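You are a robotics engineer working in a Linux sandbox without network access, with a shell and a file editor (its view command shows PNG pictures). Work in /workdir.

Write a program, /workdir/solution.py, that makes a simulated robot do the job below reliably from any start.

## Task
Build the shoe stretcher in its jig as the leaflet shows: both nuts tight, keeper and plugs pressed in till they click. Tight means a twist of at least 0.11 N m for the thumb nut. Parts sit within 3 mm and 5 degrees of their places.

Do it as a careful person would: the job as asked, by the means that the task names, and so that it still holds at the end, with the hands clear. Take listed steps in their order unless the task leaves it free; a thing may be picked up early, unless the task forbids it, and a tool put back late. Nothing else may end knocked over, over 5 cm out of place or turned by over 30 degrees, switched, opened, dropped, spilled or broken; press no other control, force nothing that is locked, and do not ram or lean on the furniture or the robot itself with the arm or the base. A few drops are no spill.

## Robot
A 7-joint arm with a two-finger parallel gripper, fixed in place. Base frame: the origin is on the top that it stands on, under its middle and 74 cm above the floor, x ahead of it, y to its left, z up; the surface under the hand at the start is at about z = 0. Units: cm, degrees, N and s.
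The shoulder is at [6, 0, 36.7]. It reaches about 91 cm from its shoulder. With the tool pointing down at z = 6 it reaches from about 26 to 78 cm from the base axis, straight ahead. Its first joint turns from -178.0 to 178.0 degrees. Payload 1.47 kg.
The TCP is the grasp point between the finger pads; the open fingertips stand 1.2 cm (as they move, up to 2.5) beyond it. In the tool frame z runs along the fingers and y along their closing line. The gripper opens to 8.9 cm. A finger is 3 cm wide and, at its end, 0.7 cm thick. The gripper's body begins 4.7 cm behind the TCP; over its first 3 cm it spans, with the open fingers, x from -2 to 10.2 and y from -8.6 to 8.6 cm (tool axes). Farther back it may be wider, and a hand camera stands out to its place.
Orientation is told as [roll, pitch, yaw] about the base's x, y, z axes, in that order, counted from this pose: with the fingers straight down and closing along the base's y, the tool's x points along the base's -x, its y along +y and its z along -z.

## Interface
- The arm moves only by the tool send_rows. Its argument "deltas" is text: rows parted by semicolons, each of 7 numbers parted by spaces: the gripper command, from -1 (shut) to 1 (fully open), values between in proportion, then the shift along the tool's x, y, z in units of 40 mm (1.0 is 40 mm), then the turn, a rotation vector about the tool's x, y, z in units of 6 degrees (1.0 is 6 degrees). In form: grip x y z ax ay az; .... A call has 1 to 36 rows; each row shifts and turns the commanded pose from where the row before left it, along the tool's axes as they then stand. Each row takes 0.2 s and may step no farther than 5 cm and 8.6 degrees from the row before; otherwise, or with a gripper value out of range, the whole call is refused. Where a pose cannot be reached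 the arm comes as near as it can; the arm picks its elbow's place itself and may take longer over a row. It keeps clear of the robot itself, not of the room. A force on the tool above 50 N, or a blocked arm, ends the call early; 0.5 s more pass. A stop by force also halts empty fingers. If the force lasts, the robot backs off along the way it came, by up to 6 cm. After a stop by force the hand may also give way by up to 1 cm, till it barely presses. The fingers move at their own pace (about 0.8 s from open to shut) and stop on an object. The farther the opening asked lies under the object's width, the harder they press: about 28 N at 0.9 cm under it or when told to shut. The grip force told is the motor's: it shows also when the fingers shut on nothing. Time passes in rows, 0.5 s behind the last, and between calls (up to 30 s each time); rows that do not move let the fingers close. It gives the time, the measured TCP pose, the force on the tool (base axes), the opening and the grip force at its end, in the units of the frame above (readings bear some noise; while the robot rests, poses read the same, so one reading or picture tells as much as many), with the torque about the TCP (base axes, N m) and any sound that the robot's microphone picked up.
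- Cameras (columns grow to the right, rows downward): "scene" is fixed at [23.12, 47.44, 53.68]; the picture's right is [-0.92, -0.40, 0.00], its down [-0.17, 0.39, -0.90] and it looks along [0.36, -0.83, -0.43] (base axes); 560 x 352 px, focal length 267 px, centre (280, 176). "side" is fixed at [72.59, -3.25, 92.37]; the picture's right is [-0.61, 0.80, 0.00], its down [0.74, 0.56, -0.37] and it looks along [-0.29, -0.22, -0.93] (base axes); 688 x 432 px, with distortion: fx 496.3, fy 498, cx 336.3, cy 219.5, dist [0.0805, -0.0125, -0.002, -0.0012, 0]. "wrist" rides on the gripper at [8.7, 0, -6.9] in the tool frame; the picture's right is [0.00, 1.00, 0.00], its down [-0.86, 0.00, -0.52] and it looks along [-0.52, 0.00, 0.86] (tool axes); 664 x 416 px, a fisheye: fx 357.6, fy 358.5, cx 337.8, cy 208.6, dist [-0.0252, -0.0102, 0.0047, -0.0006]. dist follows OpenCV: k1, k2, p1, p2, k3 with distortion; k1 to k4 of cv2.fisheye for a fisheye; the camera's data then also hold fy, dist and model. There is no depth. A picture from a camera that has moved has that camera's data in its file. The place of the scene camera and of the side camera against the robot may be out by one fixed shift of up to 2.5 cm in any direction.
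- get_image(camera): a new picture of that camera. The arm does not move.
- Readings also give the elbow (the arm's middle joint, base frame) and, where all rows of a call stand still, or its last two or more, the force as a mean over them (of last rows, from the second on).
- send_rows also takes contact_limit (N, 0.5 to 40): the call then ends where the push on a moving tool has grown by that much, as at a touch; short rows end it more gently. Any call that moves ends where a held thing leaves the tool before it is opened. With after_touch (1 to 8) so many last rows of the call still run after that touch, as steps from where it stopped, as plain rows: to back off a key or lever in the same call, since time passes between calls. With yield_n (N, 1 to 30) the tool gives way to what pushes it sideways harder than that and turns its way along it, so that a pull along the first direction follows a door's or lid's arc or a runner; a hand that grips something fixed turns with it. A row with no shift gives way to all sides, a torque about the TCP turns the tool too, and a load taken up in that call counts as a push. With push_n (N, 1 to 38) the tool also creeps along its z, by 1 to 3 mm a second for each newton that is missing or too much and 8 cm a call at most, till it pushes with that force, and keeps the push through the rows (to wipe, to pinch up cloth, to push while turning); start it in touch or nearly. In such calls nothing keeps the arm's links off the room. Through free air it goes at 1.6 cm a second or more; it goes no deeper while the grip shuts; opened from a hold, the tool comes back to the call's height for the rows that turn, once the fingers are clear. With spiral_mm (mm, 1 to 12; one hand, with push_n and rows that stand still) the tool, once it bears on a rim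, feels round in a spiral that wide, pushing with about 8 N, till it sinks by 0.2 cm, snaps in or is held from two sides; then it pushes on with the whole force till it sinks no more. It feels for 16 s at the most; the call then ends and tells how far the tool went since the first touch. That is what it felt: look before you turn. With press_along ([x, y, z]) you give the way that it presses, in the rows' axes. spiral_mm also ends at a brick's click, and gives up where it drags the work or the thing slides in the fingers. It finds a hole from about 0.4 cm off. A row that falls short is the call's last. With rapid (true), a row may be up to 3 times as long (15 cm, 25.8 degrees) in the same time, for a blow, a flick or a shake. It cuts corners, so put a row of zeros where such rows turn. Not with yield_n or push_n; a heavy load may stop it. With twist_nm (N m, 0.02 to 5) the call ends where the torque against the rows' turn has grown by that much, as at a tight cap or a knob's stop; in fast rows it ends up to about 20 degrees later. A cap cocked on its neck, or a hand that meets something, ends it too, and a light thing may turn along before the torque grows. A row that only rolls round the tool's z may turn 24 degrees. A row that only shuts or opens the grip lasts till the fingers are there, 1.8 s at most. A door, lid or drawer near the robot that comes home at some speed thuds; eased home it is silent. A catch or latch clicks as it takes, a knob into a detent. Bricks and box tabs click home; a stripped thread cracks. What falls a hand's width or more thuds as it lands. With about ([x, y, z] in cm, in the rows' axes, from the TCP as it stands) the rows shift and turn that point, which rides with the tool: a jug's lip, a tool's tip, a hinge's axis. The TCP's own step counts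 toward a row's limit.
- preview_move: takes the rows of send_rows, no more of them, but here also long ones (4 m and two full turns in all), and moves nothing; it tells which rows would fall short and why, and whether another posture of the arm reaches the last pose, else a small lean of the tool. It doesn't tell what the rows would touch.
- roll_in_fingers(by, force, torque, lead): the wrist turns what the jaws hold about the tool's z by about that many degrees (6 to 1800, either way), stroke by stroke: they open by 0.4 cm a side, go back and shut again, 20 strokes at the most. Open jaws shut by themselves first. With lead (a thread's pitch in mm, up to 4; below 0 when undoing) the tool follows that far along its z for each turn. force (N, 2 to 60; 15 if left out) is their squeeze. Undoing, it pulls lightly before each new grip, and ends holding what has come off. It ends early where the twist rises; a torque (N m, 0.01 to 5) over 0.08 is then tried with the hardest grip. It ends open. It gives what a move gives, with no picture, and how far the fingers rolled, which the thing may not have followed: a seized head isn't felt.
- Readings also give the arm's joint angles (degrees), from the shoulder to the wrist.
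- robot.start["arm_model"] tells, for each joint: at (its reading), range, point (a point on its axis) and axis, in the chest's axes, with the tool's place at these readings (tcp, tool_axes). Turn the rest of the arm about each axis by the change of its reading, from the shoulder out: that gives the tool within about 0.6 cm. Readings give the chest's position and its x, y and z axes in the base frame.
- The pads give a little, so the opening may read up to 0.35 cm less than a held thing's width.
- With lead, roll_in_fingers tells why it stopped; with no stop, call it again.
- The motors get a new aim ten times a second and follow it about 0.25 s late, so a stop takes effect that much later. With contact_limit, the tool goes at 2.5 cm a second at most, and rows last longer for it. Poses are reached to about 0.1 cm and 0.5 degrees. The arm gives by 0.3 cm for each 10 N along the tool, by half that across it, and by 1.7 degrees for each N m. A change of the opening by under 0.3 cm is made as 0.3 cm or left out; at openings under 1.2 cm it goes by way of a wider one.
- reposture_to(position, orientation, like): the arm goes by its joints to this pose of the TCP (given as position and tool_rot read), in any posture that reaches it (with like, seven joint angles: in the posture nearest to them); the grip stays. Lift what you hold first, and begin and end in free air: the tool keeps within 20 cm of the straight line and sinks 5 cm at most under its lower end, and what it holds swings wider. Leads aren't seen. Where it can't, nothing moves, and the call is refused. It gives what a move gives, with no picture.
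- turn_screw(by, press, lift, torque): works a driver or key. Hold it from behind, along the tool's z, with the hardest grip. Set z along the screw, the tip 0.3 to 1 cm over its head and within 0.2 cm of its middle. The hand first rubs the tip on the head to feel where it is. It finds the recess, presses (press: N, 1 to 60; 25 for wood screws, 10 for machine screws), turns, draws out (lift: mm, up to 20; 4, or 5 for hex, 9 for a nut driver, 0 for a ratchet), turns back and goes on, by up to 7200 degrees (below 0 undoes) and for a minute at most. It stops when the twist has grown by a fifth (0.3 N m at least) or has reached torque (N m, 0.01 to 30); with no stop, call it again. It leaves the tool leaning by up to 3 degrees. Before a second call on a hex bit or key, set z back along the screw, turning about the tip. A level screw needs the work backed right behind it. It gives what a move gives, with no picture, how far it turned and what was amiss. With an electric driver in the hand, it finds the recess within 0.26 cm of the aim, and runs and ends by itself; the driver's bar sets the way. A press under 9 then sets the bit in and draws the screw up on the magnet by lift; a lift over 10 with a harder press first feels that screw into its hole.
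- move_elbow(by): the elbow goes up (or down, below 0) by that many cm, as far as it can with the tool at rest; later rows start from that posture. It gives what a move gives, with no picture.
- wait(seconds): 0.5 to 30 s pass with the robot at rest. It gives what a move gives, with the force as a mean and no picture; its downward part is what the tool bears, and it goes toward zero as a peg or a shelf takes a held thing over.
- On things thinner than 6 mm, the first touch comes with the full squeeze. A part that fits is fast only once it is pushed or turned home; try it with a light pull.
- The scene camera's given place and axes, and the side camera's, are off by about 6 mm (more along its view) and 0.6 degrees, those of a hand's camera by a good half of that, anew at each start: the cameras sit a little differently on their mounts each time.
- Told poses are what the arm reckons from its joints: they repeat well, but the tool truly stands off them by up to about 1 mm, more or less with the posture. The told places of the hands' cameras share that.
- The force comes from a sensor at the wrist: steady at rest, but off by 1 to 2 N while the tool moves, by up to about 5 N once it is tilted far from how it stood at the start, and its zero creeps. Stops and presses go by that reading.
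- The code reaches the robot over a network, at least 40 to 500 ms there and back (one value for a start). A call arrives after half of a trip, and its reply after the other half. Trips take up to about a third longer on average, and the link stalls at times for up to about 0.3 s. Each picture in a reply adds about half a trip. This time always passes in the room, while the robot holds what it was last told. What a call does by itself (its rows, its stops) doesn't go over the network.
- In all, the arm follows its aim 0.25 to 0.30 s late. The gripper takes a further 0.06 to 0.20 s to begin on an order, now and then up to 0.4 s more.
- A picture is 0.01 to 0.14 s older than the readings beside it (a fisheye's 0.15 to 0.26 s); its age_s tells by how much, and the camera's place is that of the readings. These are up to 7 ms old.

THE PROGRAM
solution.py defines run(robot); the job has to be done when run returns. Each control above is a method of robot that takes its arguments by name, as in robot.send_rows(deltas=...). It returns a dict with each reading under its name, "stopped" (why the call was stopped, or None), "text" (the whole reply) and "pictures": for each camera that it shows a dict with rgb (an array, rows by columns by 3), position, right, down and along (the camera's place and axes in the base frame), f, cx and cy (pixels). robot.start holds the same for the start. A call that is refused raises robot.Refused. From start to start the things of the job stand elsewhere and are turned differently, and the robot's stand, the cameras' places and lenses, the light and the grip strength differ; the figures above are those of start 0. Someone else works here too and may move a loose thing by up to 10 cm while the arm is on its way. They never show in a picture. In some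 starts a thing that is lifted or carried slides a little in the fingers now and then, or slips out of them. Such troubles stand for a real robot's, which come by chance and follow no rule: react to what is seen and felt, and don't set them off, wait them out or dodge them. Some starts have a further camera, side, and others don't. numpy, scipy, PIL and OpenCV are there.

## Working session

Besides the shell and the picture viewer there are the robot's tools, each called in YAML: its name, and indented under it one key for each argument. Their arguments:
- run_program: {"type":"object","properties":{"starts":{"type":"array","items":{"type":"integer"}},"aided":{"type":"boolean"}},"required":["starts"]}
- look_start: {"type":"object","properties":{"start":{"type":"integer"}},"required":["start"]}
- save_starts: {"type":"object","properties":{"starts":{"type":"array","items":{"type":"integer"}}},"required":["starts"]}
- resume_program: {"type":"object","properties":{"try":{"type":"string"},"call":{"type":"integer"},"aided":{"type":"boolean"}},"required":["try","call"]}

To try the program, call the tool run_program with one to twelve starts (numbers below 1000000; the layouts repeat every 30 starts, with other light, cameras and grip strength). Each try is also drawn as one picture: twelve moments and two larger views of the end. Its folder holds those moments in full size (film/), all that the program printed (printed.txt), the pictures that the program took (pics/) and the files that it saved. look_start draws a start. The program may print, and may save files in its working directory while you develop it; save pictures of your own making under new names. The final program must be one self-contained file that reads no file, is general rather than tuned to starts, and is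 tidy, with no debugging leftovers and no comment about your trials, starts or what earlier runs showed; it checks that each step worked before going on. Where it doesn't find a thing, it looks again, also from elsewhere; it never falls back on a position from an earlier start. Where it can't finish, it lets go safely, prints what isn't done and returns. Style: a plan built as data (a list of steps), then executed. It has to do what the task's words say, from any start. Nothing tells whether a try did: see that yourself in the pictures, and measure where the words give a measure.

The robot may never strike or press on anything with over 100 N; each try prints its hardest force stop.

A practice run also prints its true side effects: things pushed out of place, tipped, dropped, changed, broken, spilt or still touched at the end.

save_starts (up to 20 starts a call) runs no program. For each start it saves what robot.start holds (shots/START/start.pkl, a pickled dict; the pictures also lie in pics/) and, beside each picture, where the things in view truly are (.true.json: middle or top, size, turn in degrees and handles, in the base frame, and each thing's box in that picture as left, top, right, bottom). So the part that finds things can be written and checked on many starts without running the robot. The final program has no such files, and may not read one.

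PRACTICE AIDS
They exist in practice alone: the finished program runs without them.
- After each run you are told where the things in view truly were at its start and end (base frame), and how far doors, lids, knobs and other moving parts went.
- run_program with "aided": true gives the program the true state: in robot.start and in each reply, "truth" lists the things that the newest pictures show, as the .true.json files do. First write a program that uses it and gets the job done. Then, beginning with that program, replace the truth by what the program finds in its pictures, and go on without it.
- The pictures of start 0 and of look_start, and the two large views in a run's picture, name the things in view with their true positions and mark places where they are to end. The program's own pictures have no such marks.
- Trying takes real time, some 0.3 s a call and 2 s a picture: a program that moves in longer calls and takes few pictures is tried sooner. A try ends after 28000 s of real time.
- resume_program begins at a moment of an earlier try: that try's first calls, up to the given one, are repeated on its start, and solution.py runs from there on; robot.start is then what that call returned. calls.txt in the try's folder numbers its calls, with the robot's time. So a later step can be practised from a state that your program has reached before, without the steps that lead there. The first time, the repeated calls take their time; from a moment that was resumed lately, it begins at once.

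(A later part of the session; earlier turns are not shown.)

```bash
cd /workdir/dev; cat src/60_grasp.py src/70_eye.py
```

```text
# ---------------------------------------------------------------- choosing a grasp

SLIDES = (0, -0.6, 0.6, -1.15, 1.15)
STEEPEST = rad(76)
# The play of each open finger, the margin kept round the fingers, and what such a grasp costs.
PLAYS = ((0.7, 0.1, 0.0), (0.4, 0.1, 0.4), (0.24, 0.1, 1.0), (0.16, 0.1, 2.0), (0.5, -0.03, 3.0), (0.2, -0.03, 4.0))


@dataclass
class Grasp:
    """The tool's poses, postures and openings where it takes a thing and where it lets go."""
    cost: float
    grip: Grip
    pick: np.ndarray
    q_pick: np.ndarray
    opening: float
    put: np.ndarray
    q_put: np.ndarray
    release: float
    drop: float


def pinches(grip, up):
    """Tool poses that take a grip, in the frame of a thing in which `up` is the vertical; and a cost for each."""
    if grip.around is None:
        closings = np.array([grip.across, -grip.across])
    else:
        level = np.cross(grip.around, up)
        first = unit(level) if np.linalg.norm(level) > 0.03 else Y
        closings = turn(rad(np.arange(0, 360, 15))[:, None] * grip.around) @ first
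    closings = closings[(abs(closings @ up) < 0.55) & (abs(closings[:, 2]) < 0.95)]
    y = np.repeat(closings, 72, 0)
    pitch = np.tile(rad(np.arange(0, 360, 5)), len(closings))[:, None]
    down = unit(y * y[:, 2:] - Z)
    z = np.cos(pitch) * down + np.sin(pitch) * np.cross(y, down)
    axes = np.stack([np.cross(y, z), y, z], -1)[z @ up < -0.3]
    offsets = np.array([(slide, 0, depth - tip_depth(grip.width)) for depth in grip.depths for slide in SLIDES])
    costs = np.array([1.2 * abs(slide) + 1.5 * abs(depth - grip.depths[0]) + 12 * max(0.1 - depth, 0) + grip.rough
                      for depth in grip.depths for slide in SLIDES])
    tools = pose(np.array(grip.centre) + offsets @ np.swapaxes(axes, 1, 2), axes[:, None])
    return tools.reshape(-1, 4, 4), np.tile(costs, len(axes))


def lean_cost(ups):
    """From the vertical in the tool's frame: grows as the tool leans, and faster as its closing line leaves the level."""
    return (np.arccos(np.clip(-ups[..., 2], -1, 1)) / rad(40)) ** 2 + (ups[..., 1] / 0.3) ** 2


def level_costs(poses, holds, width, lean):
    """For each hold: its least lean cost at one of a thing's poses; infinite if it leans too far or dips into the table."""
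    rows = np.unique(poses[:, 2].round(3), axis=0)[:, None, None] @ holds
    tips = np.c_[box((-1.5, 1.5), (-width / 2 - 0.7, width / 2 + 0.7), [tip_depth(width)]), np.ones(4)]
    free = ((rows[:, :, 0] @ tips.T).min(-1) > 0.12) & (rows[:, :, 0, 2] < -np.cos(lean))
    return np.where(free, lean_cost(rows[:, :, 0]), np.inf).min(0)


def widest_play(tools, grip, open_heights, shut_heights):
    """For each tool pose: the widest opening at which the fingers are free, and its cost, infinite if there is none."""
    openings, costs = np.zeros(len(tools)), np.full(len(tools), np.inf)
    left = np.flatnonzero(shut_heights.room(apply(tools, finger_points(grip.width + 0.5, grip.width + 0.4, -0.03))) > 0)
    for play, margin, cost in PLAYS:
        opening = max(grip.width + 2 * play, 1.3)
        free = np.minimum(open_heights.room(apply(tools[left], finger_points(opening, None, margin))),
                          shut_heights.room(apply(tools[left], finger_points(opening, grip.width + 0.4 - 3 * margin, margin)))) > margin + 0.03
        openings[left[free]], costs[left[free]] = opening, cost
        left = left[~free]
    return openings, costs


def arm_cost(chain, tools, width, heights):
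    """For each tool pose: the posture, and its cost, infinite where the arm can't take it or meets something."""
    q, reached = chain.solve(tools)
    reached &= chain.solve(shifted(tools, Z * 6.0), q, 8)[1]
    room = np.minimum(heights.room(apply(tools, body_points(width + 1.0)), True),
                      heights.room(link_points(chain.forward(q)[1]), True) - 0.5)
    costs = np.maximum(2 - room, 0) + 2 * np.maximum(abs(q[:, 6]) - rad(140), 0) + 8 * np.maximum(q[:, 3] - rad(155), 0)
    return q, np.where(reached & (room > 0.4), costs, np.inf)


def choose_grasp(chain, heights, thing, goals, rough=False, drop=0.0, lean=STEEPEST):
    """The best grasp that takes a thing to one of the goal poses, among `heights` that leave the thing out; or None.

    The hand may let go `drop` above the goal, and lean by up to `lean` there.
    """
    best, whole = None, heights.plus(thing.pieces())
    for grip in (grip for grip in thing.shape.grips if rough or not grip.rough):
        holds, costs = pinches(grip, thing.pose[2, :3])
        costs = (costs + 0.6 * level_costs(thing.pose[None], holds, grip.width, STEEPEST)
                 + (0.6 if rough else 2.0) * level_costs(goals, holds, grip.width, lean))
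        order, rest = np.argsort(costs)[:np.isfinite(costs).sum()], heights.plus(thing.pieces(grip.pieces))
        for first in range(0, len(order), 150):
            batch = order[first:first + 150]
            if best and costs[batch[0]] > best.cost:
                break
            picks = thing.pose @ holds[batch]
            openings, total = widest_play(picks, grip, whole, rest)
            free = np.flatnonzero(np.isfinite(total))
            if not len(free):
                continue
            q, strain = arm_cost(chain, picks[free], grip.width, whole)
            total = total[free] + costs[batch[free]] + strain
            for k in np.argsort(total):
                if total[k] < (best.cost if best else np.inf):
                    puts = goals @ holds[batch[free[k]]]
                    leaning = lean_cost(puts[:, 2])
                    puts = puts[leaning < leaning.min() + 0.3]
                    releases, extra = widest_play(shifted(puts, Z * drop), grip, heights, heights)
                    fit_in = np.flatnonzero(np.isfinite(extra))
                    if not len(fit_in):
                        continue
                    q_put, strain = arm_cost(chain, puts[fit_in], grip.width, heights)
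                    extra = 0.5 * extra[fit_in] + strain + 0.05 * abs(q_put - q[k]).sum(1)
                    m = extra.argmin()
                    if total[k] + extra[m] < (best.cost if best else np.inf):
                        best = Grasp(total[k] + extra[m], grip, picks[free[k]], q[k], openings[free[k]],
                                     puts[fit_in[m]], q_put[m], releases[fit_in[m]], drop)
    return best


def choose_push(chain, heights, point, along):
    """The pose and posture in which the shut fingertips press down on a point, lying along a line if they can."""
    yaw, pitch, roll = (v.ravel() for v in np.meshgrid(HEADINGS, rad([0, -15, 15, -30, 30]), rad([0, -12, 12, -24, 24])))
    axes = hand_axes(yaw, pitch, roll)
    tips = np.c_[1.5 * np.sign(-axes[:, 2, 0].round(3)), 0.7 * np.sign(-axes[:, 2, 1].round(3)), np.full(len(yaw), tip_depth(0))]
    tools = pose(point - (axes @ tips[..., None])[..., 0], axes)
    q, costs = arm_cost(chain, tools, 0.0, heights)
    costs += 3 * abs(pitch) + 2 * abs(roll) + 0.3 * abs(axes[:, :, 1] @ along) + 0.1 * abs(q[:, 6])
    costs[heights.room(apply(tools, finger_points(0))) < 0.15] = np.inf
    if not np.isfinite(costs.min()):
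        raise Trouble('no way to press')
    return tools[costs.argmin()], q[costs.argmin()]


def choose_nudge(chain, heights, thing, ahead):
    """How the shut fingertips can slide a hemmed-in small thing into the open: tool pose, posture and shift; or None."""
    body = thing.middle + 0.7 * (apply(thing.pose, thing.shape.points) - thing.middle)
    floor, fingers = apply(thing.pose, thing.shape.points)[:, 2].min(), finger_points(0, margin=0.05)

    def hemmed(point):
        around = point * (1, 1, 0) + np.r_[ring(1.8, floor + 0.4), ring(2.8, floor + 0.4), ring(5.5, floor + 8)]
        return (around[:, 2] < heights.at(around)).mean()

    pushes = [(3 * hemmed(thing.middle + length * way) + 0.03 * length, length, way)
              for way in turn((ahead + HEADINGS)[:, None] * Z)[:, :, 0] for length in (3, 5, 8, 12, 16, 20, 25)
              if heights.room(np.concatenate([body + s * way for s in np.arange(0.5, length + 1, 0.5)])) > 0]
    for cost, length, way in sorted(pushes, key=lambda push: push[0]):
        if cost - 0.03 * length > 3 * hemmed(thing.middle) - 0.4:
            continue
        yaw, pitch, roll = (v.ravel() for v in np.meshgrid(math.atan2(way[1], way[0]) + HEADINGS[::6],
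                                                           rad([0, -20, 20, -40, 40]), rad([0, -15, 15, -30, 30, -45, 45])))
        axes = hand_axes(yaw, pitch, roll)
        points = fingers @ np.swapaxes(axes, 1, 2)
        rise = points[..., 2] - points[..., 2].min(1, keepdims=True)
        tips = (points * (rise < 0.6)[..., None]).sum(1) / (rise < 0.6).sum(1)[:, None]
        front = np.where(rise < 2.0, (points - tips[:, None]) @ way, 0).max(1)
        behind = ((thing.middle - body) @ way).max() / 0.7 + 0.4
        tools = pose((thing.middle - tips - (front + behind)[:, None] * way) * (1, 1, 0)
                     + Z * (floor + 0.25 - points[..., 2].min(1, keepdims=True)), axes)
        shift, costs = (length + 0.4) * way, abs(pitch) + abs(roll) + 0.3 * abs(axes[:, :, 0] @ way)
        for share in np.linspace(1, 0, 2 * length):
            costs[heights.room(apply(shifted(tools, share * shift), fingers)) < 0.1] = np.inf
        for share in (1, 0.75, 0.5, 0.25, 0) if np.isfinite(costs.min()) else ():
            q, strain = arm_cost(chain, shifted(tools, share * shift), -1.0, heights)
            costs += strain / 5
        if np.isfinite(costs.min()):
            return tools[costs.argmin()], q[costs.argmin()], shift
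    return None


def equivalents(shape, T):
    """All poses in which a shape fills the same place as at T."""
    spins = [flat(0, 0, 0, yaw) for yaw in rad(np.arange(0, 360, 15))] if shape.round else [np.eye(4)]
    return np.array([T @ spin @ flip for spin in spins for flip in shape.alike])


def nearest_like(shape, seat, T):
    """Of the poses in which a shape fills the seat, the one that is turned least from T."""
    poses = [seat @ flip for flip in shape.alike]
    if shape.round:
        poses = [P @ flat(0, 0, 0, yaw_of(inv(P) @ T)) for P in poses]
    return min(poses, key=lambda P: gap(P, T)[1])


def resting(shape, tilt, yaws):
    """Poses in which a shape rests on the plane z = 0 with its centre over the origin."""
    rotations = turn(yaws[:, None] * Z) @ turn(Y * rad(tilt))
    return pose(-(rotations @ shape.centre) * (1, 1, 0) - Z * (shape.points @ rotations[0, 2]).min(), rotations)


def lay_bys(bench, thing, tilt, shoulder):
    """Poses on free stretches of the table, within easy reach, where a thing can wait."""
    heights = bench.heights(thing)
    heights.add(apply(bench.jig, box((-22, 19), (-8, 8), [1])))
    room = Heights(cells=cv2.distanceTransform(np.uint8(heights.cells < 0.05), cv2.DIST_L2, 5) * Heights.CELL)
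    edge = thing.shape.size + 3
    spots = apply(bench.jig, box(np.arange(edge - 50, 42, 2.0), np.arange(edge - 35, 20, 2.0), [0]))
    radius = np.linalg.norm((spots - shoulder)[:, :2], axis=1)
    usual = 0.12 * np.maximum(abs(radius - 50) - 6, 0) + 0.02 * np.linalg.norm(spots - thing.middle, axis=1)
    goals = []
    for T in resting(thing.shape, tilt, rad(np.arange(0, 360, 30))):
        free = room.at(spots[:, None] + apply(T, thing.shape.points[::3])).min(1)
        costs = np.where((free > 2.0) & (radius > 30) & (radius < 68), usual + 0.35 * np.maximum(7 - free, 0), np.inf)
        order = np.argsort(costs)[:60]
        goals += [shifted(T, spots[k]) for k in order[thinned(spots[order], 6.0)[:3]] if np.isfinite(costs[k])]
    return np.array([like for goal in goals for like in equivalents(thing.shape, goal)])


# ---------------------------------------------------------------- looking for things

HEADINGS = rad(np.arange(0, 360, 15))
SEARCH_SPOTS = [(-25, 8), (0, 8), (25, 8), (22, -17), (-24, -16), (-32, 28), (32, 28), (0, -19), (-44, 4), (0, 18)]


class Scout:
    """Takes pictures with the hand's camera and keeps the bench's record up to date."""

    def __init__(self, hand):
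        self.hand, self.bench, self.dismissed = hand, None, []

    def peer(self, point, heights, distances, slants, others=()):
        """A picture of a point, from the first distance and slant if possible, and from another side than `others`."""
        hand = self.hand
        tools = np.concatenate([hand.camera_poses(point, distance, rad(slants), HEADINGS) for distance in distances])
        costs = np.repeat(0.25 * np.arange(len(distances)), len(tools) // len(distances))
        costs += np.tile(0.3 * np.arange(len(slants)), len(tools) // len(slants))
        eyes = apply(tools, [CAMERA_MOUNT[:3, 3]])[:, 0]
        for other in others:
            along = unit(eyes - point) @ unit(other.eye - point)
            costs += 4 * np.maximum(along - np.cos(rad(1.1 * slants[0] + 10)), 0)
        q, reached = hand.chain.solve(tools)
        costs += 0.08 * abs(q - hand.joints).sum(1) + 2.0 * ~in_sight(heights, point, eyes, 1.6) + 2 * np.maximum(abs(q[:, 6]) - 2.5, 0)
        costs += 2 * np.maximum(-q[:, 1], 0) + (1.5 * ~in_sight(self.bench.ground, point, eyes, 0.5) if self.bench else 0)
        free = np.flatnonzero(reached)
        free = free[hand.clearance(tools[free], q[free], heights, FULL_OPENING) > 1.5] if len(free) else free
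        for k in free[np.argsort(costs[free])][:6]:
            if hand.route(tools[k], q[k], heights, 1.0) is not None:
                hand.travel(tools[k], q[k], heights, FULL_OPENING)
                return hand.look()
        return None

    def pictures(self, point, count, distances, slants, heights=None):
        views, heights = [], heights or self.bench.heights()
        for _ in range(count):
            view = self.peer(point, heights, distances, slants, views)
            views += [view] if view else []
        return views

    def overview(self, point, heights=None):
        return self.pictures(point, 1, (43, 48, 36), (0, 10, 20, 30, 40, 50), heights)

    def survey(self):
        """Finds the jig, the board and the leaflet, sets the camera right, and notes what lies about."""
        hand, unknown = self.hand, Heights(27.5).plus(robot_stand())
        hand.rise(max(32 - hand.pose[2, 3], 0.5))
        views, jig, ahead = [], None, hand.chain.azimuth(hand.pose)
        for swing in (0, -0.8, 0.8, -1.6, 1.6, 0.4, -0.4):
            if jig is None:
                views += self.overview(hand.chain.shoulder * (1, 1, 0) + 45 * turn(Z * (ahead + swing))[:, 0], unknown)
                jig = spot_jig(views)
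        if jig is None:
            raise Trouble('the jig is not to be seen')
        unknown.add(apply(jig, WALL))
        for x, y in SEARCH_SPOTS[:3]:
            views += self.overview(apply(jig, (x, y, 0)), unknown)
        jig = calibrate(views, jig, hand.lens)
        board = find_fixture(BOARD, jig, views, np.arange(0, 14, 0.7), np.arange(12, 19, 0.5))
        leaflet = find_fixture(LEAFLET, jig, views, np.arange(-12, 8, 1.0), np.arange(20, 30, 0.5))
        if board is None or leaflet is None:
            raise Trouble('the parts board or the leaflet is not to be seen')
        cautious = Bench(jig, board, leaflet).fixtures
        cautious.cells = np.maximum(cautious.cells, 5.5)
        close = self.pictures(apply(jig, (0, 0, JIG_TOP)), 2, (21, 24, 28), (20, 10, 30), cautious)
        views += close
        jig = calibrate(views, jig, hand.lens)
        self.bench = Bench(jig, board, leaflet)
        self.bench.notice_big(views)
        self.bench.notice_small(views)

    def inspect(self, thing):
        """Measures a loose thing from close by and tells whether it is there; forgets it if not."""
        bench, point = self.bench, thing.middle

        def near(points):
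            return thing.distance(points) < 2.5

        if thing.shape is SPINDLE:
            views = self.pictures(point, 2, (24, 28, 34), (30, 20, 40, 50))
            T, score = find_spindle(views, near) if views else (None, 0)
            shape, found = SPINDLE, score > 0.35
        elif thing.shape in LEAST_SCORE:
            views = self.pictures(point, 2, (20, 24, 30), (25, 15, 35, 45, 55))
            kin = [HEEL] if thing.shape is HEEL else list(TOES.values())
            score, shape, T = (views and find_by_holes(kin, views, bench.floor, near) or [(0, thing.shape, None)])[0]
            found = score > LEAST_SCORE[shape]
        else:
            slants = (30, 20, 40, 50) if thing.shape is LINK else (57, 48, 38, 28)
            views = self.pictures(point, 2, (16, 19, 23, 28), slants)
            colour = thing.shape.colour
            shape, T, score = find_small(SMALL[colour], point, views, bench.scene(colour), fine=True)
            found = score > 0.4 and not bench.overlaps(apply(T, shape.centre), but=thing)
        if found:
            T = levelled(shape, T, views, bench.floor) if shape in LEAST_SCORE else settled(shape, T, bench.floor)
            thing.shape, thing.pose, thing.score = shape, T, score
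        else:
            bench.things.remove(thing)
        if views:
            bench.notice_small(views, point, thing.shape.size + 5, but=thing)
        return found

    def find(self, shape, choose):
        """A loose thing of this shape, freshly measured. Looks about until it has one."""
        bench, spots = self.bench, [apply(self.bench.jig, (x, y, 0)) for x, y in SEARCH_SPOTS[3:] + SEARCH_SPOTS]
        while spots:
            doubts = {thing: sum(thing.distance(point) < 0.3 for point in self.dismissed) for thing in bench.loose(shape)}
            fewest = min(doubts.values(), default=2)
            if fewest < 2 and len(self.dismissed) < 25:
                thing = choose([thing for thing in doubts if doubts[thing] == fewest])
                point = thing.middle
                if self.inspect(thing) and thing.shape is shape:
                    return thing
                self.dismissed.append(point)
                spots.insert(0, point * (1, 1, 0))
            views = self.overview(spots.pop(0))
            if views:
                bench.notice_big(views)
                bench.notice_small(views)
        self.dismissed.clear()
        raise Trouble('no %s to be found' % shape.name)
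```

```bash
cd /workdir/dev; cat src/80_build.py; cat mk sm lg
```

```text
# ---------------------------------------------------------------- the plan

@dataclass
class Step:
    """One part to fit. `seat` gives its place from the poses of the `carriers`: the jig or earlier steps' parts.

    Heights over the seat: the part meets its guides at `entry` and is safely in them at `caught`.
    The fingers must have room at one of `drops`, the lower the better.
    """
    name: str
    shape: Shape
    carriers: tuple
    seat: callable
    finish: str
    entry: float
    caught: float
    drops: tuple = (0.0,)


def at(x, y, z):
    return lambda carrier: flat(*apply(carrier, (x, y, z)), yaw_of(carrier))


def spindle_seat(left, right, heel):
    middle = (apply(left, TOES[1].holes[1]) + apply(right, TOES[-1].holes[1])) / 2
    ahead = middle - heel[:3, 3]
    return flat(*middle[:2], POCKET_FLOOR + 3.38, math.atan2(ahead[1], ahead[0])) @ flat(-9.97, 0)


def link_seat(left, right):
    a, b = apply(left, (5.55, -0.5, 2.78)), apply(right, (5.55, 0.5, 2.78))
    return flat(*(a + b) / 2, math.atan2(b[0] - a[0], a[1] - b[1]))


JIG, LEFT, RIGHT, BACK = 'jig', 'left toe half', 'right toe half', 'heel block'
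PLAN = [
    Step(LEFT, TOES[1], (JIG,), at(6.75, 2.7, POCKET_FLOOR), 'lay', 0.4, 0.24),
    Step(RIGHT, TOES[-1], (JIG,), at(6.75, -2.7, POCKET_FLOOR), 'lay', 0.4, 0.24),
    Step(BACK, HEEL, (JIG,), at(-12.78, 0, POCKET_FLOOR), 'lay', 0.4, 0.24),
    Step('spindle', SPINDLE, (LEFT, RIGHT, BACK), spindle_seat, 'lay', 2.7, 0.35),
    Step('keeper', KEEPER, (BACK,), at(0.9, 0, 3.72), 'press', 0.95, 0.7, (-0.08, 0.4)),
    Step('toe link', LINK, (LEFT, RIGHT), link_seat, 'lay', 1.55, 0.9, (0.4,)),
    Step('left nut', NUT, (LEFT,), at(5.55, -0.5, 3.18), 'screw', 1.15, 0.75, (0.35,)),
    Step('right nut', NUT, (RIGHT,), at(5.55, 0.5, 3.18), 'screw', 1.15, 0.75, (0.35,)),
    Step('left instep plug', PLUG, (LEFT,), at(-3.03, -0.49, 3.3), 'press', 0.9, 0.72, (-0.14, 0.35)),
    Step('right instep plug', PLUG, (RIGHT,), at(-3.03, 0.49, 3.3), 'press', 0.9, 0.72, (-0.14, 0.35)),
    Step('left front plug', PLUG, (LEFT,), at(2.17, -0.1, 1.9), 'press', 0.9, 0.72, (-0.14, 0.35)),
    Step('right front plug', PLUG, (RIGHT,), at(2.17, 0.1, 1.9), 'press', 0.9, 0.72, (-0.14, 0.35)),
]
ATTEMPTS = 7
TAPS = box(*[np.linspace(-0.48, 0.48, 25)] * 2, [0])
TAP_PUSH, TAP_REACH = 11.0, 0.12
HELD_PUSH, HARDEST_PUSH = 30.0, 44.0
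NUT_TORQUE, NUT_LEAD, NUT_TRAVEL = 0.18, 0.75, 0.45


# ---------------------------------------------------------------- handling things

def squared(held, grip):
    """A thing's pose in the tool's frame once the jaws have centred it and turned it square to them."""
    if grip.around is None:
        across = held[:3, :3] @ grip.across
        swing = np.cross(across, Y * np.sign(across[1]))
    else:
        around = held[:3, :3] @ grip.around
        swing = np.cross(around, unit(around * (1, 0, 1)))
    centre = apply(held, grip.centre)
    return pose(centre * (1, 0, 1), turn(swing)) @ shifted(held, -centre)


class Handler:
    """Picks things up and sets them down. `held` is the pose of `thing` in the tool's frame."""

    def __init__(self, robot):
        self.hand = Hand(robot)
        self.scout = Scout(self.hand)
        self.thing = self.grasp = self.held = None
        self.troubled = []

    @property
    def bench(self):
        return self.scout.bench

    def troubles_at(self, thing):
        return sum(np.linalg.norm(thing.middle - point) < 1.5 for point in self.troubled)

    def take(self, thing, grasp):
        hand, shape, self.thing, self.grasp = self.hand, thing.shape, thing, grasp
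        hand.travel(shifted(grasp.pick, Z * 3.0), grasp.q_pick, self.bench.heights(), grasp.opening)
        seen, agreed = fit(shape, thing.pose, [hand.look()], np.r_[0.06, 0.06, 0.02, 0.002, 0.002, 0.005], (0.3, 0.2, 0.12))
        if agreed < 0.3 and not self.troubles_at(thing):
            raise Trouble('the %s is no longer where it was' % shape.name)
        if agreed >= 0.3:
            grasp.pick, thing.pose = seen @ inv(thing.pose) @ grasp.pick, seen
        hand.follow([shifted(grasp.pick, Z * 1.5)], 1.0)
        if not hand.follow([grasp.pick], 0.5, contact_limit=6) and gap(hand.pose, grasp.pick)[0] > 0.3:
            raise Trouble('the fingers do not come down round the %s' % shape.name)
        hand.set_opening(0)
        if not -0.55 < hand.opening - grasp.grip.width < 0.25:
            hand.set_opening(grasp.opening)
            raise Trouble('the fingers missed the %s' % shape.name)
        self.held = squared(inv(hand.pose) @ thing.pose, grasp.grip)
        hand.load, hand.gripped = apply(self.held, shape.points), hand.opening
        hand.rise(2.0, 1.0)

    def look_in_hand(self):
        """Measures the held thing, which may have slid in the fingers; gives the picture, with the thing left out."""
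        view, shape = self.hand.look(), self.thing.shape
        swing = 0.005 if shape.size > 3.5 else 0.03
        firm, slid = (fit(shape, view.hand @ self.held, [view], spread, reaches, view.hand[:3, :3]) for spread, reaches in (
            (np.r_[0.05, 0.02, 0.05, 0.003, swing, 0.003], (0.3, 0.2, 0.12)),
            (np.r_[0.25, 0.02, 0.4, 0.003, 0.2, 0.003], (0.9, 0.6, 0.4, 0.3, 0.2, 0.12))))
        T = slid[0] if slid[1] > firm[1] + 0.1 else firm[0]
        self.held = inv(view.hand) @ T
        self.hand.load = apply(self.held, shape.points)
        view.cover([apply(T, piece) for piece, _ in shape.pieces])
        return view

    def let_go(self, opening):
        self.thing.pose = self.hand.pose @ self.held
        self.hand.set_opening(opening)

    def set_down(self, put, q, opening):
        self.hand.travel(shifted(put, Z * 1.8), q, self.bench.heights(self.thing))
        self.hand.touch(shifted(put, -Z * 0.25), 4)
        self.let_go(opening)
        self.hand.rise(3.0)

    def put_aside(self, thing, next_grasp=None):
        """Lays a freshly measured thing on the free table, more upright if it can, and so that `next_grasp` is a good one."""
        chain, heights, now = self.hand.chain, self.bench.heights(thing), np.degrees(tilt_of(thing.pose))
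        for tilt in [tilt for tilt in thing.shape.lays if tilt < now - 20] + [min(thing.shape.rests, key=lambda rest: abs(rest - now))]:
            goals, choices = lay_bys(self.bench, thing, tilt, chain.shoulder), []
            while len(goals) and len(choices) < 7:
                grasp = choose_grasp(chain, heights, thing, goals, rough=True)
                if grasp is None:
                    break
                goal = grasp.put @ inv(grasp.pick) @ thing.pose
                later = getattr(next_grasp(goal), 'cost', 99.0) if next_grasp and tilt < 60 else 0.0
                choices.append((grasp.cost + later, grasp))
                axis = 2 if thing.shape.round else 0
                goals = goals[(goals[:, :3, axis] @ goal[:3, axis] < 0.95) & (later > 2.0)]
            if choices:
                grasp = min(choices, key=lambda choice: choice[0])[1]
                self.take(thing, grasp)
                return self.set_down(grasp.put, grasp.q_put, grasp.release)
        self.thing = thing
        if not self.nudge(thing):
            raise Trouble('no way to take the %s' % thing.shape.name)

    def nudge(self, thing):
        """Slides a hemmed-in small thing into the open with the shut fingertips; tells whether there is a way to."""
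        hand, bench, self.thing = self.hand, self.bench, thing
        push = thing.shape.size < 3.5 and choose_nudge(hand.chain, bench.heights(thing), thing, yaw_of(bench.jig))
        if push:
            tool, q, shift = push
            hand.travel(shifted(tool, Z * 3.0), q, bench.heights(), 0.0)
            if not hand.touch(tool, 6, 0.5) or gap(hand.pose, tool)[0] < 0.3:
                hand.touch(shifted(hand.aim, shift), 10, 0.5)
            thing.pose = shifted(thing.pose, (hand.pose - tool)[:3, 3] * (1, 1, 0))
            hand.follow([shifted(hand.aim, -0.3 * unit(shift))])
            hand.rise(3.0)
        return bool(push)

    def free_hand(self):
        """Puts what the hand holds back where it came from, or else down where it is, and lifts the hand."""
        hand = self.hand
        try:
            hand.rise(3.5)
            if hand.gripped:
                self.set_down(self.grasp.pick, self.grasp.q_pick, self.grasp.opening)
        except Trouble:
            if hand.gripped:
                hand.gripped = 0.0
                hand.touch(shifted(hand.aim, -Z * hand.aim[2, 3]), 4)
                self.let_go(hand.opening + 0.8)
                hand.rise(3.5)

    def recover(self):
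        """After a trouble: frees the hand, forgets where the thing in work was, and looks round there and where it happened."""
        places = [self.hand.pose[:3, 3] * (1, 1, 0)]
        self.free_hand()
        bench, thing, self.thing = self.bench, self.thing, None
        if thing and thing in bench.things and not thing.fitted:
            self.troubled.append(thing.middle)
            bench.things.remove(thing)
            places = np.array([thing.middle * (1, 1, 0)] + places)
            for spot in places[thinned(places, 8.0)]:
                views = self.scout.pictures(spot, 2, (30, 36, 43), (25, 15, 35, 45))
                bench.notice_big(views)
                bench.notice_small(views, spot, 12)


# ---------------------------------------------------------------- doing the steps

class Builder(Handler):
    """Carries out the plan's steps. `fitted` holds each step's part from when it is in its guides."""

    def __init__(self, robot):
        super().__init__(robot)
        self.fitted = {}

    def seat(self, step):
        return step.seat(*(self.bench.jig if name == JIG else self.fitted[name].pose for name in step.carriers))

    def remeasure(self, names, views, shift):
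        """Refines the poses of the jig or of wooden parts in their pockets, which may have moved by about `shift`."""
        for name in names:
            if name == JIG:
                self.bench.jig = fit_jig(views, self.bench.jig, (0.2, 0.12))
            else:
                part = self.fitted[name]
                T = fit(self.bench.exposed(part), part.pose, views, shift * np.r_[1, 1, 0.7, 1e-3, 1e-3, 0.06], (0.3, 0.2, 0.12))[0]
                part.pose = flat(*T[:2, 3], POCKET_FLOOR, yaw_of(T))

    def grasp_for(self, step, thing, *ignored):
        heights, goals = self.bench.heights(thing, *ignored), equivalents(step.shape, self.seat(step))
        grasps = [choose_grasp(self.hand.chain, heights, thing, goals, drop=drop, lean=rad(40)) for drop in step.drops]
        return min(filter(None, grasps), key=lambda grasp: grasp.cost + 1.5 * grasp.drop, default=None)

    def litter(self, step):
        """Loose parts that are in a step's way: all that lie on the jig while the big parts go in, later those on the seat."""
        seat = Thing(step.shape, self.seat(step))
        return [thing for thing in self.bench.on_jig() if thing.shape is not step.shape and self.troubles_at(thing) < 2
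                and (step.shape.size > 3.5 or seat.distance(thing.middle) < thing.shape.size)]

    def prepare(self, step):
        """Clears what is in the way and brings the step's part where it can be taken; gives the part and the grasp."""
        bench = self.bench
        for _ in range(12):
            litter = self.litter(step)
            if litter:
                if self.scout.inspect(litter[0]) and litter[0] in self.litter(step):
                    self.put_aside(litter[0])
                continue
            thing = self.scout.find(step.shape, lambda things: min(things, key=self.troubles_at))
            if self.troubles_at(thing) % 3 == 2 and thing.shape is not LINK and self.nudge(thing):
                continue
            grasp = self.grasp_for(step, thing)
            if grasp:
                return thing, grasp
            others = [t for t in bench.things if t.shape.grips and not t.fitted and t is not thing]
            grasp = self.grasp_for(step, thing, *others)
            if grasp:
                fingers = apply(np.array([grasp.pick, grasp.put]), finger_points(grasp.opening)).reshape(-1, 3)
                thing = min(others, key=lambda t: t.distance(fingers).min())
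                if self.scout.inspect(thing):
                    self.put_aside(thing)
            else:
                self.put_aside(thing, lambda goal: self.grasp_for(step, Thing(thing.shape, goal), thing))
        raise Trouble('the %s cannot be got at' % step.name)

    def slide_in(self, step, put):
        """Lowers a big part, and feels round with it if it stops short; tells whether it is in its guides."""
        hand = self.hand
        hand.follow([shifted(put, Z * (step.entry + 0.45))], 1.0)
        hand.touch(shifted(put, -Z * 0.25))
        if hand.pose[2, 3] - put[2, 3] > step.caught:
            hand.feel_round()
        return hand.pose[2, 3] - put[2, 3] < step.caught + 0.05

    def tap_in(self, step, put):
        """Pushes a small part down at the likeliest spot round its place, then at the next, till it sinks into its guides."""
        hand, touches, ends = self.hand, [], []
        nearby = np.linalg.norm(TAPS[:, None] - TAPS, axis=2) < TAP_REACH + 0.03
        sunk, safe = 0.0, step.caught - 0.1
        for _ in range(12):
            chance = np.exp(-0.5 * (TAPS ** 2).sum(1) / 0.16 ** 2)
            for end in ends:
                chance[np.linalg.norm((TAPS - end)[:, :2], axis=1) < TAP_REACH] *= 10 if end[2] < sunk else 0.1
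            spot = shifted(put, TAPS[(nearby @ chance).argmax()])
            hand.follow([shifted(spot, Z * (max(touches, default=step.entry) + 0.4))], 0.5)
            hand.touch(shifted(spot, -Z * 0.25), step=0.15)
            touches.append(hand.pose[2, 3] - put[2, 3])
            if not safe < touches[-1] < step.entry + 0.5:
                return touches[-1] <= safe
            ends.append(hand.bear_down(TAP_PUSH, put[2, 3] + safe)[1] - put[:3, 3])
            sunk = max(np.percentile(touches, 70) - 0.55 * (step.entry - step.caught), safe)
            if ends[-1][2] < sunk or hand.clicked:
                return True
            hand.rise(0.5)
        return False

    def insert(self, step):
        """Brings the held part into its guides; gives the tool's pose for the part in its seat."""
        hand, put = self.hand, self.grasp.put
        hand.travel(shifted(put, Z * (step.entry + 1.6)), self.grasp.q_put, self.bench.heights(self.thing))
        for _ in range(3):
            self.remeasure(step.carriers, [self.look_in_hand()], 0.08)
            put = nearest_like(step.shape, self.seat(step), hand.pose @ self.held) @ inv(self.held)
            if gap(put, self.grasp.put)[1] > rad(25):
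                raise Trouble('the %s has turned in the fingers' % step.name)
            hand.follow([shifted(put, Z * (step.entry + 1.0))], 1.0)
            if (self.slide_in if step.shape.size > 3.5 else self.tap_in)(step, put):
                return put
            hand.rise(0.6)
            hand.follow([shifted(put, Z * (step.entry + 2.2))], 1.0)
        raise Trouble('the %s does not go into its place' % step.name)

    def place(self, step):
        """Fetches a step's part and leaves it in its guides, pressed in if that is asked and the fingers have room."""
        self.take(*self.prepare(step))
        put = self.insert(step)
        if step.finish == 'press':
            self.hand.bear_down(HELD_PUSH, put[2, 3] + self.grasp.drop - 0.02)
        self.let_go(self.grasp.release)
        self.thing.fitted, self.fitted[step.name] = True, self.thing
        self.thing.home = step.finish == 'lay' or step.finish == 'press' and self.hand.clicked
        self.hand.rise(3.0)

    def press(self, step, part):
        """Presses a part that stands in its holes with the shut fingertips; tells whether it is felt to be home."""
        hand, seat = self.hand, self.seat(step)
        top = np.r_[part.middle[:2], seat[2, 3] + step.shape.points[:, 2].max()]
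        tool, q = choose_push(hand.chain, self.bench.heights(part), top, seat[:3, 1])
        hand.travel(shifted(tool, Z * 2.4), q, self.bench.heights())
        hand.set_opening(0)
        hand.touch(shifted(tool, -Z * 0.35))
        part.presses, home = part.presses + 1, False
        if hand.pose[2, 3] - tool[2, 3] < step.entry + 0.05:
            load, reached = hand.bear_down(HARDEST_PUSH, tool[2, 3] - 0.4)
            home = hand.clicked or load > HARDEST_PUSH - 5 and reached[2] - tool[2, 3] < 0.12
        hand.rise(3.0)
        return home

    def screw(self, step, part):
        """Runs a nut that stands on its stud down, and tells whether it is tight."""
        hand, seat, grip = self.hand, self.seat(step), NUT.grips[0]
        height = np.clip(part.middle[2] - 0.5 - seat[2, 3], 0, NUT_TRAVEL)
        point = np.r_[part.middle[:2], seat[2, 3] + 0.2 + tip_depth(grip.width)]
        tools = pose(point, hand_axes(HEADINGS))
        q, costs = arm_cost(hand.chain, tools, grip.width, self.bench.heights())
        best = (costs + abs(q[:, 6])).argmin()
        hand.travel(shifted(tools[best], Z * 3.0), q[best], self.bench.heights(), grip.width + 1.2)
        stops = 0
        for _ in range(7):
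            upright = pose(point + Z * height, hand_axes(yaw_of(hand.pose @ pose(rotation=DOWN))))
            hand.follow([upright], 0.5, contact_limit=6)
            rolled, tight = hand.roll(720, NUT_TORQUE, NUT_LEAD)
            height = max(height - 0.1 * NUT_LEAD * rolled / 360, 0)
            stops = stops + 1 if tight and rolled < 30 else int(tight)
            if stops == 2 or not (rolled or tight):
                break
        hand.rise(3.0)
        hand.unwind()
        return stops == 2

    def check(self, step):
        """Looks at a step's part, and raises Trouble unless it is home in its seat."""
        part, views = self.fitted[step.name], []
        wooden, fast = step.shape in LEAST_SCORE, part.home and step.finish != 'lay'
        for distances, slants in (((18, 22, 27), (35, 25, 45)), ((24, 28, 32), (45, 20, 55))):
            views += self.scout.pictures(part.middle, 2, np.add(distances, step.shape.size / 2), slants)
            self.remeasure([name for name in step.carriers if name != JIG], views, 0.15)
            seat = nearest_like(step.shape, self.seat(step), part.pose)
            T, agreed = fit(step.shape, seat, views, np.r_[0.5, 0.5, 0.5, [0.02 if step.shape.size > 3.5 else 0.1] * 3])
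            off, angle = apply(T, step.shape.centre) - apply(seat, step.shape.centre), gap(T, seat)[1]
            guided = agreed > 0.45 and np.linalg.norm(off[:2]) < 0.3 and angle < rad(4 if step.finish == 'lay' else 15)
            if guided and off[2] < 0.27 and part.home:
                part.pose = flat(*T[:2, 3], POCKET_FLOOR, yaw_of(T)) if wooden else seat
                return
            if guided and not part.home:
                break
        if fast and not guided:
            return
        part.pose, part.home, self.thing = T, False, part
        if not guided or step.finish == 'lay' or part.presses >= 2:
            part.fitted, part.presses = False, 0
            del self.fitted[step.name]
        raise Trouble('the %s is not home' % step.name)

    def do(self, step):
        if step.name not in self.fitted:
            self.place(step)
        part = self.fitted[step.name]
        if not part.home:
            part.home = {'press': self.press, 'screw': self.screw}[step.finish](step, part)
        self.check(step)

    def persist(self, action):
        """Tries an action until it works; gives the last trouble if it never does."""
        for _ in range(ATTEMPTS):
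            try:
                return action()
            except (Trouble, self.hand.robot.Refused) as trouble:
                last = trouble
            with suppress(Trouble, self.hand.robot.Refused):
                self.recover()
        return last


def run(robot):
    builder, left = Builder(robot), list(PLAN)
    trouble = builder.persist(builder.scout.survey)
    while left and not trouble:
        trouble = builder.persist(lambda: builder.do(left[0]))
        left = left if trouble else left[1:]
    builder.free_hand()
    builder.hand.rise(6.0)
    if trouble:
        print('Stopped: %s. Not done: %s.' % (trouble, ', '.join(step.name for step in left)))
    else:
        print('The shoe stretcher is built.')
#!/bin/bash
cd /workdir/dev; cat src/*.py $1 debug.py > ../solution.py; python -m py_compile ../solution.py && python -m pyflakes ../solution.py 2>/dev/null | grep -v 'imported but\|redefinition' | head
#!/usr/bin/env python
# sm RUN... : one line per attempt at a step
import sys, glob, re
for run in sys.argv[1:]:
    for d in sorted(glob.glob('/workdir/runs/*%s' % run) or glob.glob('/workdir/runs/%s*' % run)):
        print('==', d.split('/')[-1]); out = []; last = ''; g = ''; seen = set(); chk = ''; tap = None
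        def flush():
            global chk
            if out: print(' '.join(out + [chk])[:420])
            out.clear(); seen.clear(); chk = ''
        for l in open(d + '/log.txt'):
            s = l.strip(); nums = lambda t: [float(x) for x in re.findall(r'-?\d+\.?\d*(?:e-?\d+)?', t)]
            if s.startswith('> do'): flush(); out.append(re.sub(r'> do +(.*) \[call (\d+).*', r'\1#\2:', s).replace(' half', '').replace(' plug', 'P').replace('left ', 'L').replace('right ', 'R'))
            elif s.startswith('< inspect False'): out.append('gone(%s)' % re.search(r'<([a-z ]+) \[', s).group(1).split()[-1])
            elif s.startswith('< choose_grasp <'): g = re.sub(r'.*c([\d.]+) .*lean (\S+) .*', r'c\1 l\2', s)
            elif s.startswith('> put_aside'): out.append('ASIDE(%s t%.0f)' % (re.search(r'<([a-z ]+) \[', s).group(1).split()[-1], float(re.search(r' t([\d.]+) s', s).group(1))))
            elif s.startswith('> nudge'): out.append('NUDGE')
            elif s.startswith('> insert'): out.append(g.split()[-1])
            elif s.startswith('in hand') and 'TRUE' in s:
                v = nums(s[s.index('d['):])
                if max(map(abs, v[:3])) > 0.17 or 2 < v[4] < 178: out.append('HAND%s t%d' % (v[:3], v[4]))
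            elif s.startswith('touch'): out.append('T%.2f' % (nums(s)[-1] - 0.25) if 'True' in s else 'T-')
            elif s.startswith('leaned'): out[-1] += '>%.2f' % nums(s)[-1]; tap = nums(s)[1:3]
            elif s.startswith('spiral'): out.append('SP%s' % nums(s))
            elif s.startswith('pushed'): out.append(('@%s ' % tap if tap else '') + '%dN%s' % (nums(s)[0], '*' if 'True' in s else ' noclick %.2f' % nums(s)[-1]))
            elif s.startswith('> press'): out.append('PRESS')
            elif 'roll_in_fingers' in s: out.append('r%d%s' % (float((re.search(r"rolled': (-?[\d.]+)", s) or [0, 0])[1]), '!' if 'twist' in s else ''))
            elif s.startswith('> check'): last = 'check'
            elif s.startswith('fit') and last == 'check': v = nums(s[s.index('moved'):]); chk = '| chk %s a%.2f' % (v[:3], v[6])
            elif s.startswith('TROUBLE') and s not in seen: seen.add(s); out.append('!!' + s[8:70])
            elif 'passed its limit' in s: out.append('FORCE' + re.search(r'at (\d+) N', s).group(1) + s.split()[0])
            elif 'SHORT' in s: out.append('short' + s.split()[0])
            elif s.startswith(('end calls', 'Traceback')) or 'Error' in s: flush(); print(s[:200])
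            if s.startswith(('> do', '> recover')): last = ''
            if s.startswith(('> do', 'pushed')): tap = None
        flush()
#!/bin/bash
# lg RUN [from-pattern] [lines] [width]
f=$(ls -d /workdir/runs/*$1 | tail -1)/log.txt
sed "s/'stops so far': '[^']*',\? \?//; s/'stops so far': \[[^]]*\],\? \?//; s/'stops so far': [0-9]*,\? \?//; s/ {}$//; s/out of reach, approached as far as the arm can/SHORT/" $f | grep -v '^ *view\|send_rows {} p[^]]*] q[^]]*] F[^]]*] M[^]]*] w[0-9.]* *$' | sed -n "/${2:-> do}/,\$p" | cut -c1-${4:-230} | head -${3:-80}
```

```bash
cd /workdir/dev; cat t_hard.py; cat t_x.py; cat ed.py; cat debug.py | head -120
```

```text
# synthetic hard places for small things: is there any way to take them?
exec(open('/workdir/dev/ld.py').read())
from multiprocessing import Pool
from collections import Counter
def built(run):
    vs,d=reload(run); e=[e for e in d['events'] if e['name']=='inspect'][-1]; b,_=rebench(d,e)
    B=Builder.__new__(Builder); B.hand=Hand.__new__(Hand); B.hand.chain=Chain(d['arm']); B.scout=Scout(B.hand); B.scout.bench=b; B.fitted={}; b.things=[]; B.troubled=[]; B.failed=[]
    for s in PLAN[:6]: B.fitted[s.name]=Thing(s.shape,B.seat(s),1,True); b.things.append(B.fitted[s.name])
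    return B,b
def cases(run,n,zones=('gap','leaf','end','rail')):
    B,b=built(run); rng=np.random.default_rng(int(run.split('start')[1])); lf=inv(b.jig)@b.leaflet; out=[]
    for zone in zones:
      for _ in range(n):
        sh,tilt=[(NUT,0),(PLUG,0),(PLUG,51),(PLUG,93),(PLUG,180),(NUT,90),(KEEPER,0),(KEEPER,90)][rng.choice(8,p=[.26,.14,.16,.16,.12,.04,.06,.06])]
        for _ in range(300):
            p=dict(gap=[rng.uniform(-16,17),rng.uniform(6.3,8.3),0],leaf=apply(lf,[rng.uniform(-12,20),rng.uniform(-2.4,-.5),0]),end=apply(lf,[rng.uniform(22,26),rng.uniform(0,8),0]),rail=[rng.uniform(-15,27),rng.uniform(9,21.5),.8])[zone]
            T=b.jig@shifted(resting(sh,tilt,np.array([rng.uniform(0,7)]))[0],p); P=apply(T,sh.points)
            L=apply(inv(b.leaflet),P)
            if (P[:,2]-b.ground.at(P)).min()>-.03 and not ((abs(L[:,0])<21)&(L[:,1]*1.96>L[:,2])).any(): out.append((zone,sh,tilt,T)); break
    return B,b,out
def one(run):
    B,b,C=cases(run,int(sys.argv[1])); out=[]
    for zone,sh,tilt,T in C:
        t=Thing(sh,T); b.things.append(t); t0=time.time(); g=None; how='none'
        step={NUT:PLAN[6],PLUG:PLAN[8],KEEPER:PLAN[4]}[sh]
        if sh is not KEEPER: g=B.grasp_for(step,t); how='direct' if g else how
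        if not g:
            B.take=lambda th,gr:setattr(B,'g',gr); B.set_down=lambda *a:None; B.g=None; B.nudge=lambda th:choose_nudge(B.hand.chain,b.heights(th),th,yaw_of(b.jig)) and not setattr(B,'g','nudge')
            try: B.put_aside(t); g=B.g; how='nudge' if g=='nudge' else 'aside'
            except Trouble: pass
        out.append((zone,sh.name,tilt,how,getattr(g,'cost',0),time.time()-t0,run,apply(inv(b.jig),t.middle).round(1))); b.things.remove(t)
    return out
if __name__=='__main__':
    R=[x for o in Pool(2).map(one,['022_start2','022_start7','022_start8','022_start11','021_start0','021_start6'],1) for x in o]
    for z in ('gap','leaf','end','rail'):
        r=[x for x in R if x[0]==z]; print(z,dict(Counter(x[3] for x in r)),'cost %.1f'%np.mean([x[4] for x in r if x[4]]),'time %.1f max %.1f'%(np.mean([x[5] for x in r]),max(x[5] for x in r)),dict(Counter('%s%d'%(x[1][-3:],x[2]) for x in r if x[3]=='none')))
    for x in R:
        if x[3]=='none': print(x[0],x[1],x[2],x[6],x[7])
exec(open('/workdir/dev/t_hard.py').read().split("def one")[0])
src=open('/workdir/dev/src/60_grasp.py').read(); src=src[src.index('def choose_nudge'):src.index('def equivalents')]
src=src.replace("    for cost, length, way in sorted","    LOG.append('pushes %d hem %.2f'%(len(pushes),hemmed(thing.middle)))\n    for cost, length, way in sorted").replace("        for share in (1, 0.75","        LOG.append('f%d'%np.isfinite(costs).sum())\n        for share in (1, 0.75")
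exec(src)
for run in ['022_start2','022_start7','022_start8','022_start11','021_start0','021_start6']:
    B,b,C=cases(run,8); n=0
    for zone,sh,tilt,T in C[:24]:
        LOG=[]; t=Thing(sh,T); r=choose_nudge(B.hand.chain,b.heights(),t,yaw_of(b.jig))
        if not r: print(run,zone,sh.name,tilt,apply(inv(b.leaflet if zone!='gap' else b.jig),t.middle).round(1),' '.join(LOG)[:70])
def sub(path, old, new):
    path = '/workdir/dev/' + (path if '.py' in path else __import__('glob').glob('/workdir/dev/src/%s*' % path)[0][13:])
    s = open(path).read(); assert s.count(old) == 1, (path, s.count(old), old); open(path, 'w').write(s.replace(old, new))
def cut(path, a, b, new):
    path = '/workdir/dev/' + (path if '.py' in path else __import__('glob').glob('/workdir/dev/src/%s*' % path)[0][13:])
    s = open(path).read(); i = s.index(a); j = s.index(b, i) if b else len(s); open(path, 'w').write(s[:i] + new + s[j:])


# ================================================================ DEV ONLY
import pickle, time, traceback, functools, os
np.set_printoptions(precision=2, suppress=True, linewidth=200)
LOG = open('log.txt', 'w'); DATA = dict(views=[], events=[]); STATE = dict(b=None, calls=0, depth=0, t0=time.process_time())
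def log(*a): print('  ' * STATE['depth'] + ' '.join(str(x) for x in a), file=LOG, flush=True)
def show_pose(T):
    b = STATE['b'].scout.bench
    P = T if b is None else inv(b.jig) @ T
    return '%s y%.1f t%.1f' % (P[:3, 3], np.degrees(yaw_of(P)), np.degrees(tilt_of(P)))
def brief(x):
    if isinstance(x, np.ndarray): return show_pose(x) if x.shape == (4, 4) else str(x) if x.size < 8 else 'arr%s' % (x.shape,)
    if isinstance(x, Thing): return '<%s %s s%.2f>' % (x.shape.name, show_pose(x.pose), x.score)
    if isinstance(x, (Shape, Step)): return x.name
    if isinstance(x, View): return 'v%d' % x.index
    if isinstance(x, Grasp): return '<grasp c%.2f w%.1f open %.1f/%.1f lean %.0f/%.0f q%s>' % (x.cost, x.grip.width, x.opening, x.release, 180 - np.degrees(tilt_of(x.pick)), 180 - np.degrees(tilt_of(x.put)), np.degrees(x.q_pick).round())
    if isinstance(x, (list, tuple)): return '(' + ', '.join(brief(v) for v in x) + ')'
    if isinstance(x, (float, np.floating)): return '%.2f' % x
    if isinstance(x, (str, int, bool, type(None), np.bool_)): return str(x)
    return ''
def traced(owner, name, dump=False):
    f = owner[name] if isinstance(owner, dict) else getattr(owner, name)
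    @functools.wraps(f)
    def g(*a, **k):
        name == 'choose_grasp' or log('>', name, *[brief(x) if not isinstance(x, (Grasp, np.ndarray)) else '' for x in a], '[call %d, t %.0f]' % (STATE['calls'], STATE['b'].hand.reply['clock']))
        if dump:
            b = STATE['b'].bench
            DATA['events'].append(dict(name=name, view=len(DATA['views']), things=[(t.shape.name, t.shape is TOES[-1], t.pose.copy(), t.fitted, t in a) for t in b.things], jig=b.jig, board=b.board, leaflet=b.leaflet))
        STATE['depth'] += 1
        try: r = f(*a, **k)
        except Trouble as e: log('TROUBLE', e); raise
        finally: STATE['depth'] -= 1
        if name in ('inspect', 'choose_grasp', 'screw', 'press'): log('<', name, brief(r), *[brief(x) + truth_of(x) for x in a if isinstance(x, Thing) and name == 'inspect'])
        return r
    owner.__setitem__(name, g) if isinstance(owner, dict) else setattr(owner, name, g)
def truth_of(t):
    if not STATE.get('truth'): return ''
    c = apply(t.pose, (t.shape.points.min(0) + t.shape.points.max(0)) / 2)
    u = min(STATE['truth'], key=lambda u: np.linalg.norm(c - u['centre']))
    return ' TRUE %s d%s dyaw %.1f tilt %s' % (u['name'], c - u['centre'], np.degrees(wrap(yaw_of(t.pose) - rad(u['yaw']))), u['tilt'])
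_look = Hand.look
def look(self):
    v = _look(self); v.index = len(DATA['views']); d = STATE['last']; STATE['truth'] = d.get('truth')
    p = dict(d['pictures']['wrist']); p['rgb'] = cv2.imencode('.png', np.uint8(p['rgb']))[1]
    DATA['views'].append(dict(tag='', pic=p, hand=v.hand, opening=v.opening, truth=d.get('truth'), joints=self.joints))
    log('view', v.index, 'q', np.degrees(self.joints).round())
    return v
Hand.look = look
_fit = fit
def fit(shape, T, views, *a, **k):
    r = _fit(shape, T, views, *a, **k)
    import sys
    if sys._getframe(1).f_code.co_name not in ('find_small', 'find_by_holes', 'find_spindle', 'fit_spindle', 'levelled', '<listcomp>'):
        log('fit', shape.name, brief(views), 'moved', apply(r[0], shape.centre) - apply(T, shape.centre), np.degrees(turn_of(r[0][:3, :3] @ T[:3, :3].T)), 'agreed %.2f' % r[1], '->', show_pose(r[0]), truth_of(Thing(shape, r[0])).replace(' TRUE ', 'T ') if sys._getframe(1).f_code.co_name != '<genexpr>' else '')
        DATA['events'].append(dict(name='fit', shape=shape.name, right=shape.name == 'toe half' and shape.centre[1] > 0, views=[v.index for v in views], before=T, after=r[0], by=sys._getframe(1).f_code.co_name))
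    return r
class Spy:
    def __init__(self, robot): self.r = robot; self.start = robot.start; self.Refused = robot.Refused
    def __getattr__(self, name):
        def call(**k):
            STATE['calls'] += 1; d = STATE['last'] = getattr(self.r, name)(**k)
            opts = {a: b for a, b in k.items() if a not in ('deltas', 'press_along')}
            extra = [key for key in d if key not in ('position', 'tool_rot', 'ft_force', 'wrist_torque', 'width', 'finger_force', 'joint angles', 'elbow', 'clock', 'stopped', 'text', 'pictures', 'truth', 'chest position', 'chest axes', 'mean force', 'stops so far') and 'joints allow' not in key and 'stopped in' not in key]
            if name != 'get_image' and (opts or d.get('stopped') or extra):
                log('#%d' % STATE['calls'], name, opts if name != 'reposture_to' else '', 'p%s q%s F%s M%s w%.2f' % (d['position'], np.int32(d['joint angles']), d['ft_force'], d['wrist_torque'], d['width']), (d['stopped'] or '').replace("the force on the tool changed by as much as was asked; the commanded pose now lies on the row's line, as far along as the tool got", 'TOUCH').replace('; the commanded pose is now the measured one', ''), {x: d[x] for x in extra} or '',
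                    *[l for l in d['text'].splitlines() if l.split(':')[0] not in d and l.strip() and l != d['stopped'] and 'joints allow' not in l])
            return d
        return call
for n in ('take', 'nudge', 'put_aside', 'recover', 'set_down'): traced(Handler, n)
for n in ('insert', 'press', 'screw', 'check', 'do'): traced(Builder, n)
def after(owner, name, tell):
    f = getattr(owner, name)
    def g(self, *a, **k):
        r = f(self, *a, **k); tell(self, r, *a); return r
    setattr(owner, name, g)
after(Hand, 'touch', lambda h, r, goal, *a: log('touch', r, h.pose[:3, 3] - goal[:3, 3]))
after(Hand, 'feel_round', lambda h, r: log('spiral', h.pose[:3, 3] - STATE['b'].grasp.put[:3, 3]))
after(Hand, 'bear_down', lambda h, r, most, floor: log('pushed %.0f N clicked %s over floor %.2f' % (r[0], h.clicked, r[1][2] - floor) if most > 20 else 'leaned %.0f N %s' % (r[0], r[1] - STATE['b'].put[:3, 3])))
after(Handler, 'look_in_hand', lambda b, r: log('in hand', truth_of(Thing(b.thing.shape, b.hand.pose @ b.held))))
_tap = Builder.tap_in
def tap_in(self, step, put): self.put = put; return _tap(self, step, put)
Builder.tap_in = tap_in
traced(Scout, 'inspect', True); traced(Scout, 'survey'); traced(globals(), 'choose_grasp')
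_fit_jig = fit_jig
def fit_jig(views, jig, *a):
    r = _fit_jig(views, jig, *a); log('jig moved', r[:2, 3] - jig[:2, 3], np.degrees(wrap(yaw_of(r) - yaw_of(jig))).round(2)); return r
_init = Builder.__init__
def init(self, robot): _init(self, robot); STATE['b'] = self
Builder.__init__ = init
for n in ('notice_big', 'notice_small'):
    def wrapn(f, n=n):
        def g(self, *a, **k):
            before = list(self.things); f(self, *a, **k)
            for t in before:
                if t not in self.things: log(n, '-', brief(t))
            for t in self.things:
                if t not in before: log(n, '+', brief(t), truth_of(t) if len(a[0]) < 3 else '')
        return g
    setattr(Bench, n, wrapn(getattr(Bench, n)))
_run = globals().get('main', run)
def run(robot):
    try: _run(Spy(robot))
    except Exception: traceback.print_exc(file=LOG); print('CRASH', traceback.format_exc().splitlines()[-1])
    b = STATE['b']; DATA.update(mount=b.hand.lens.mount, gains=b.hand.lens.gains, arm={k: robot.start[k] for k in ('arm_model', 'chest position')})
    if b.bench: DATA.update(jig=b.bench.jig, board=b.bench.board, leaflet=b.bench.leaflet)
    pickle.dump(DATA, open('data.pkl', 'wb')); log('end calls %d views %d clock %.0f cpu %.0f' % (STATE['calls'], len(DATA['views']), b.hand.reply['clock'], time.process_time() - STATE['t0']))
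```

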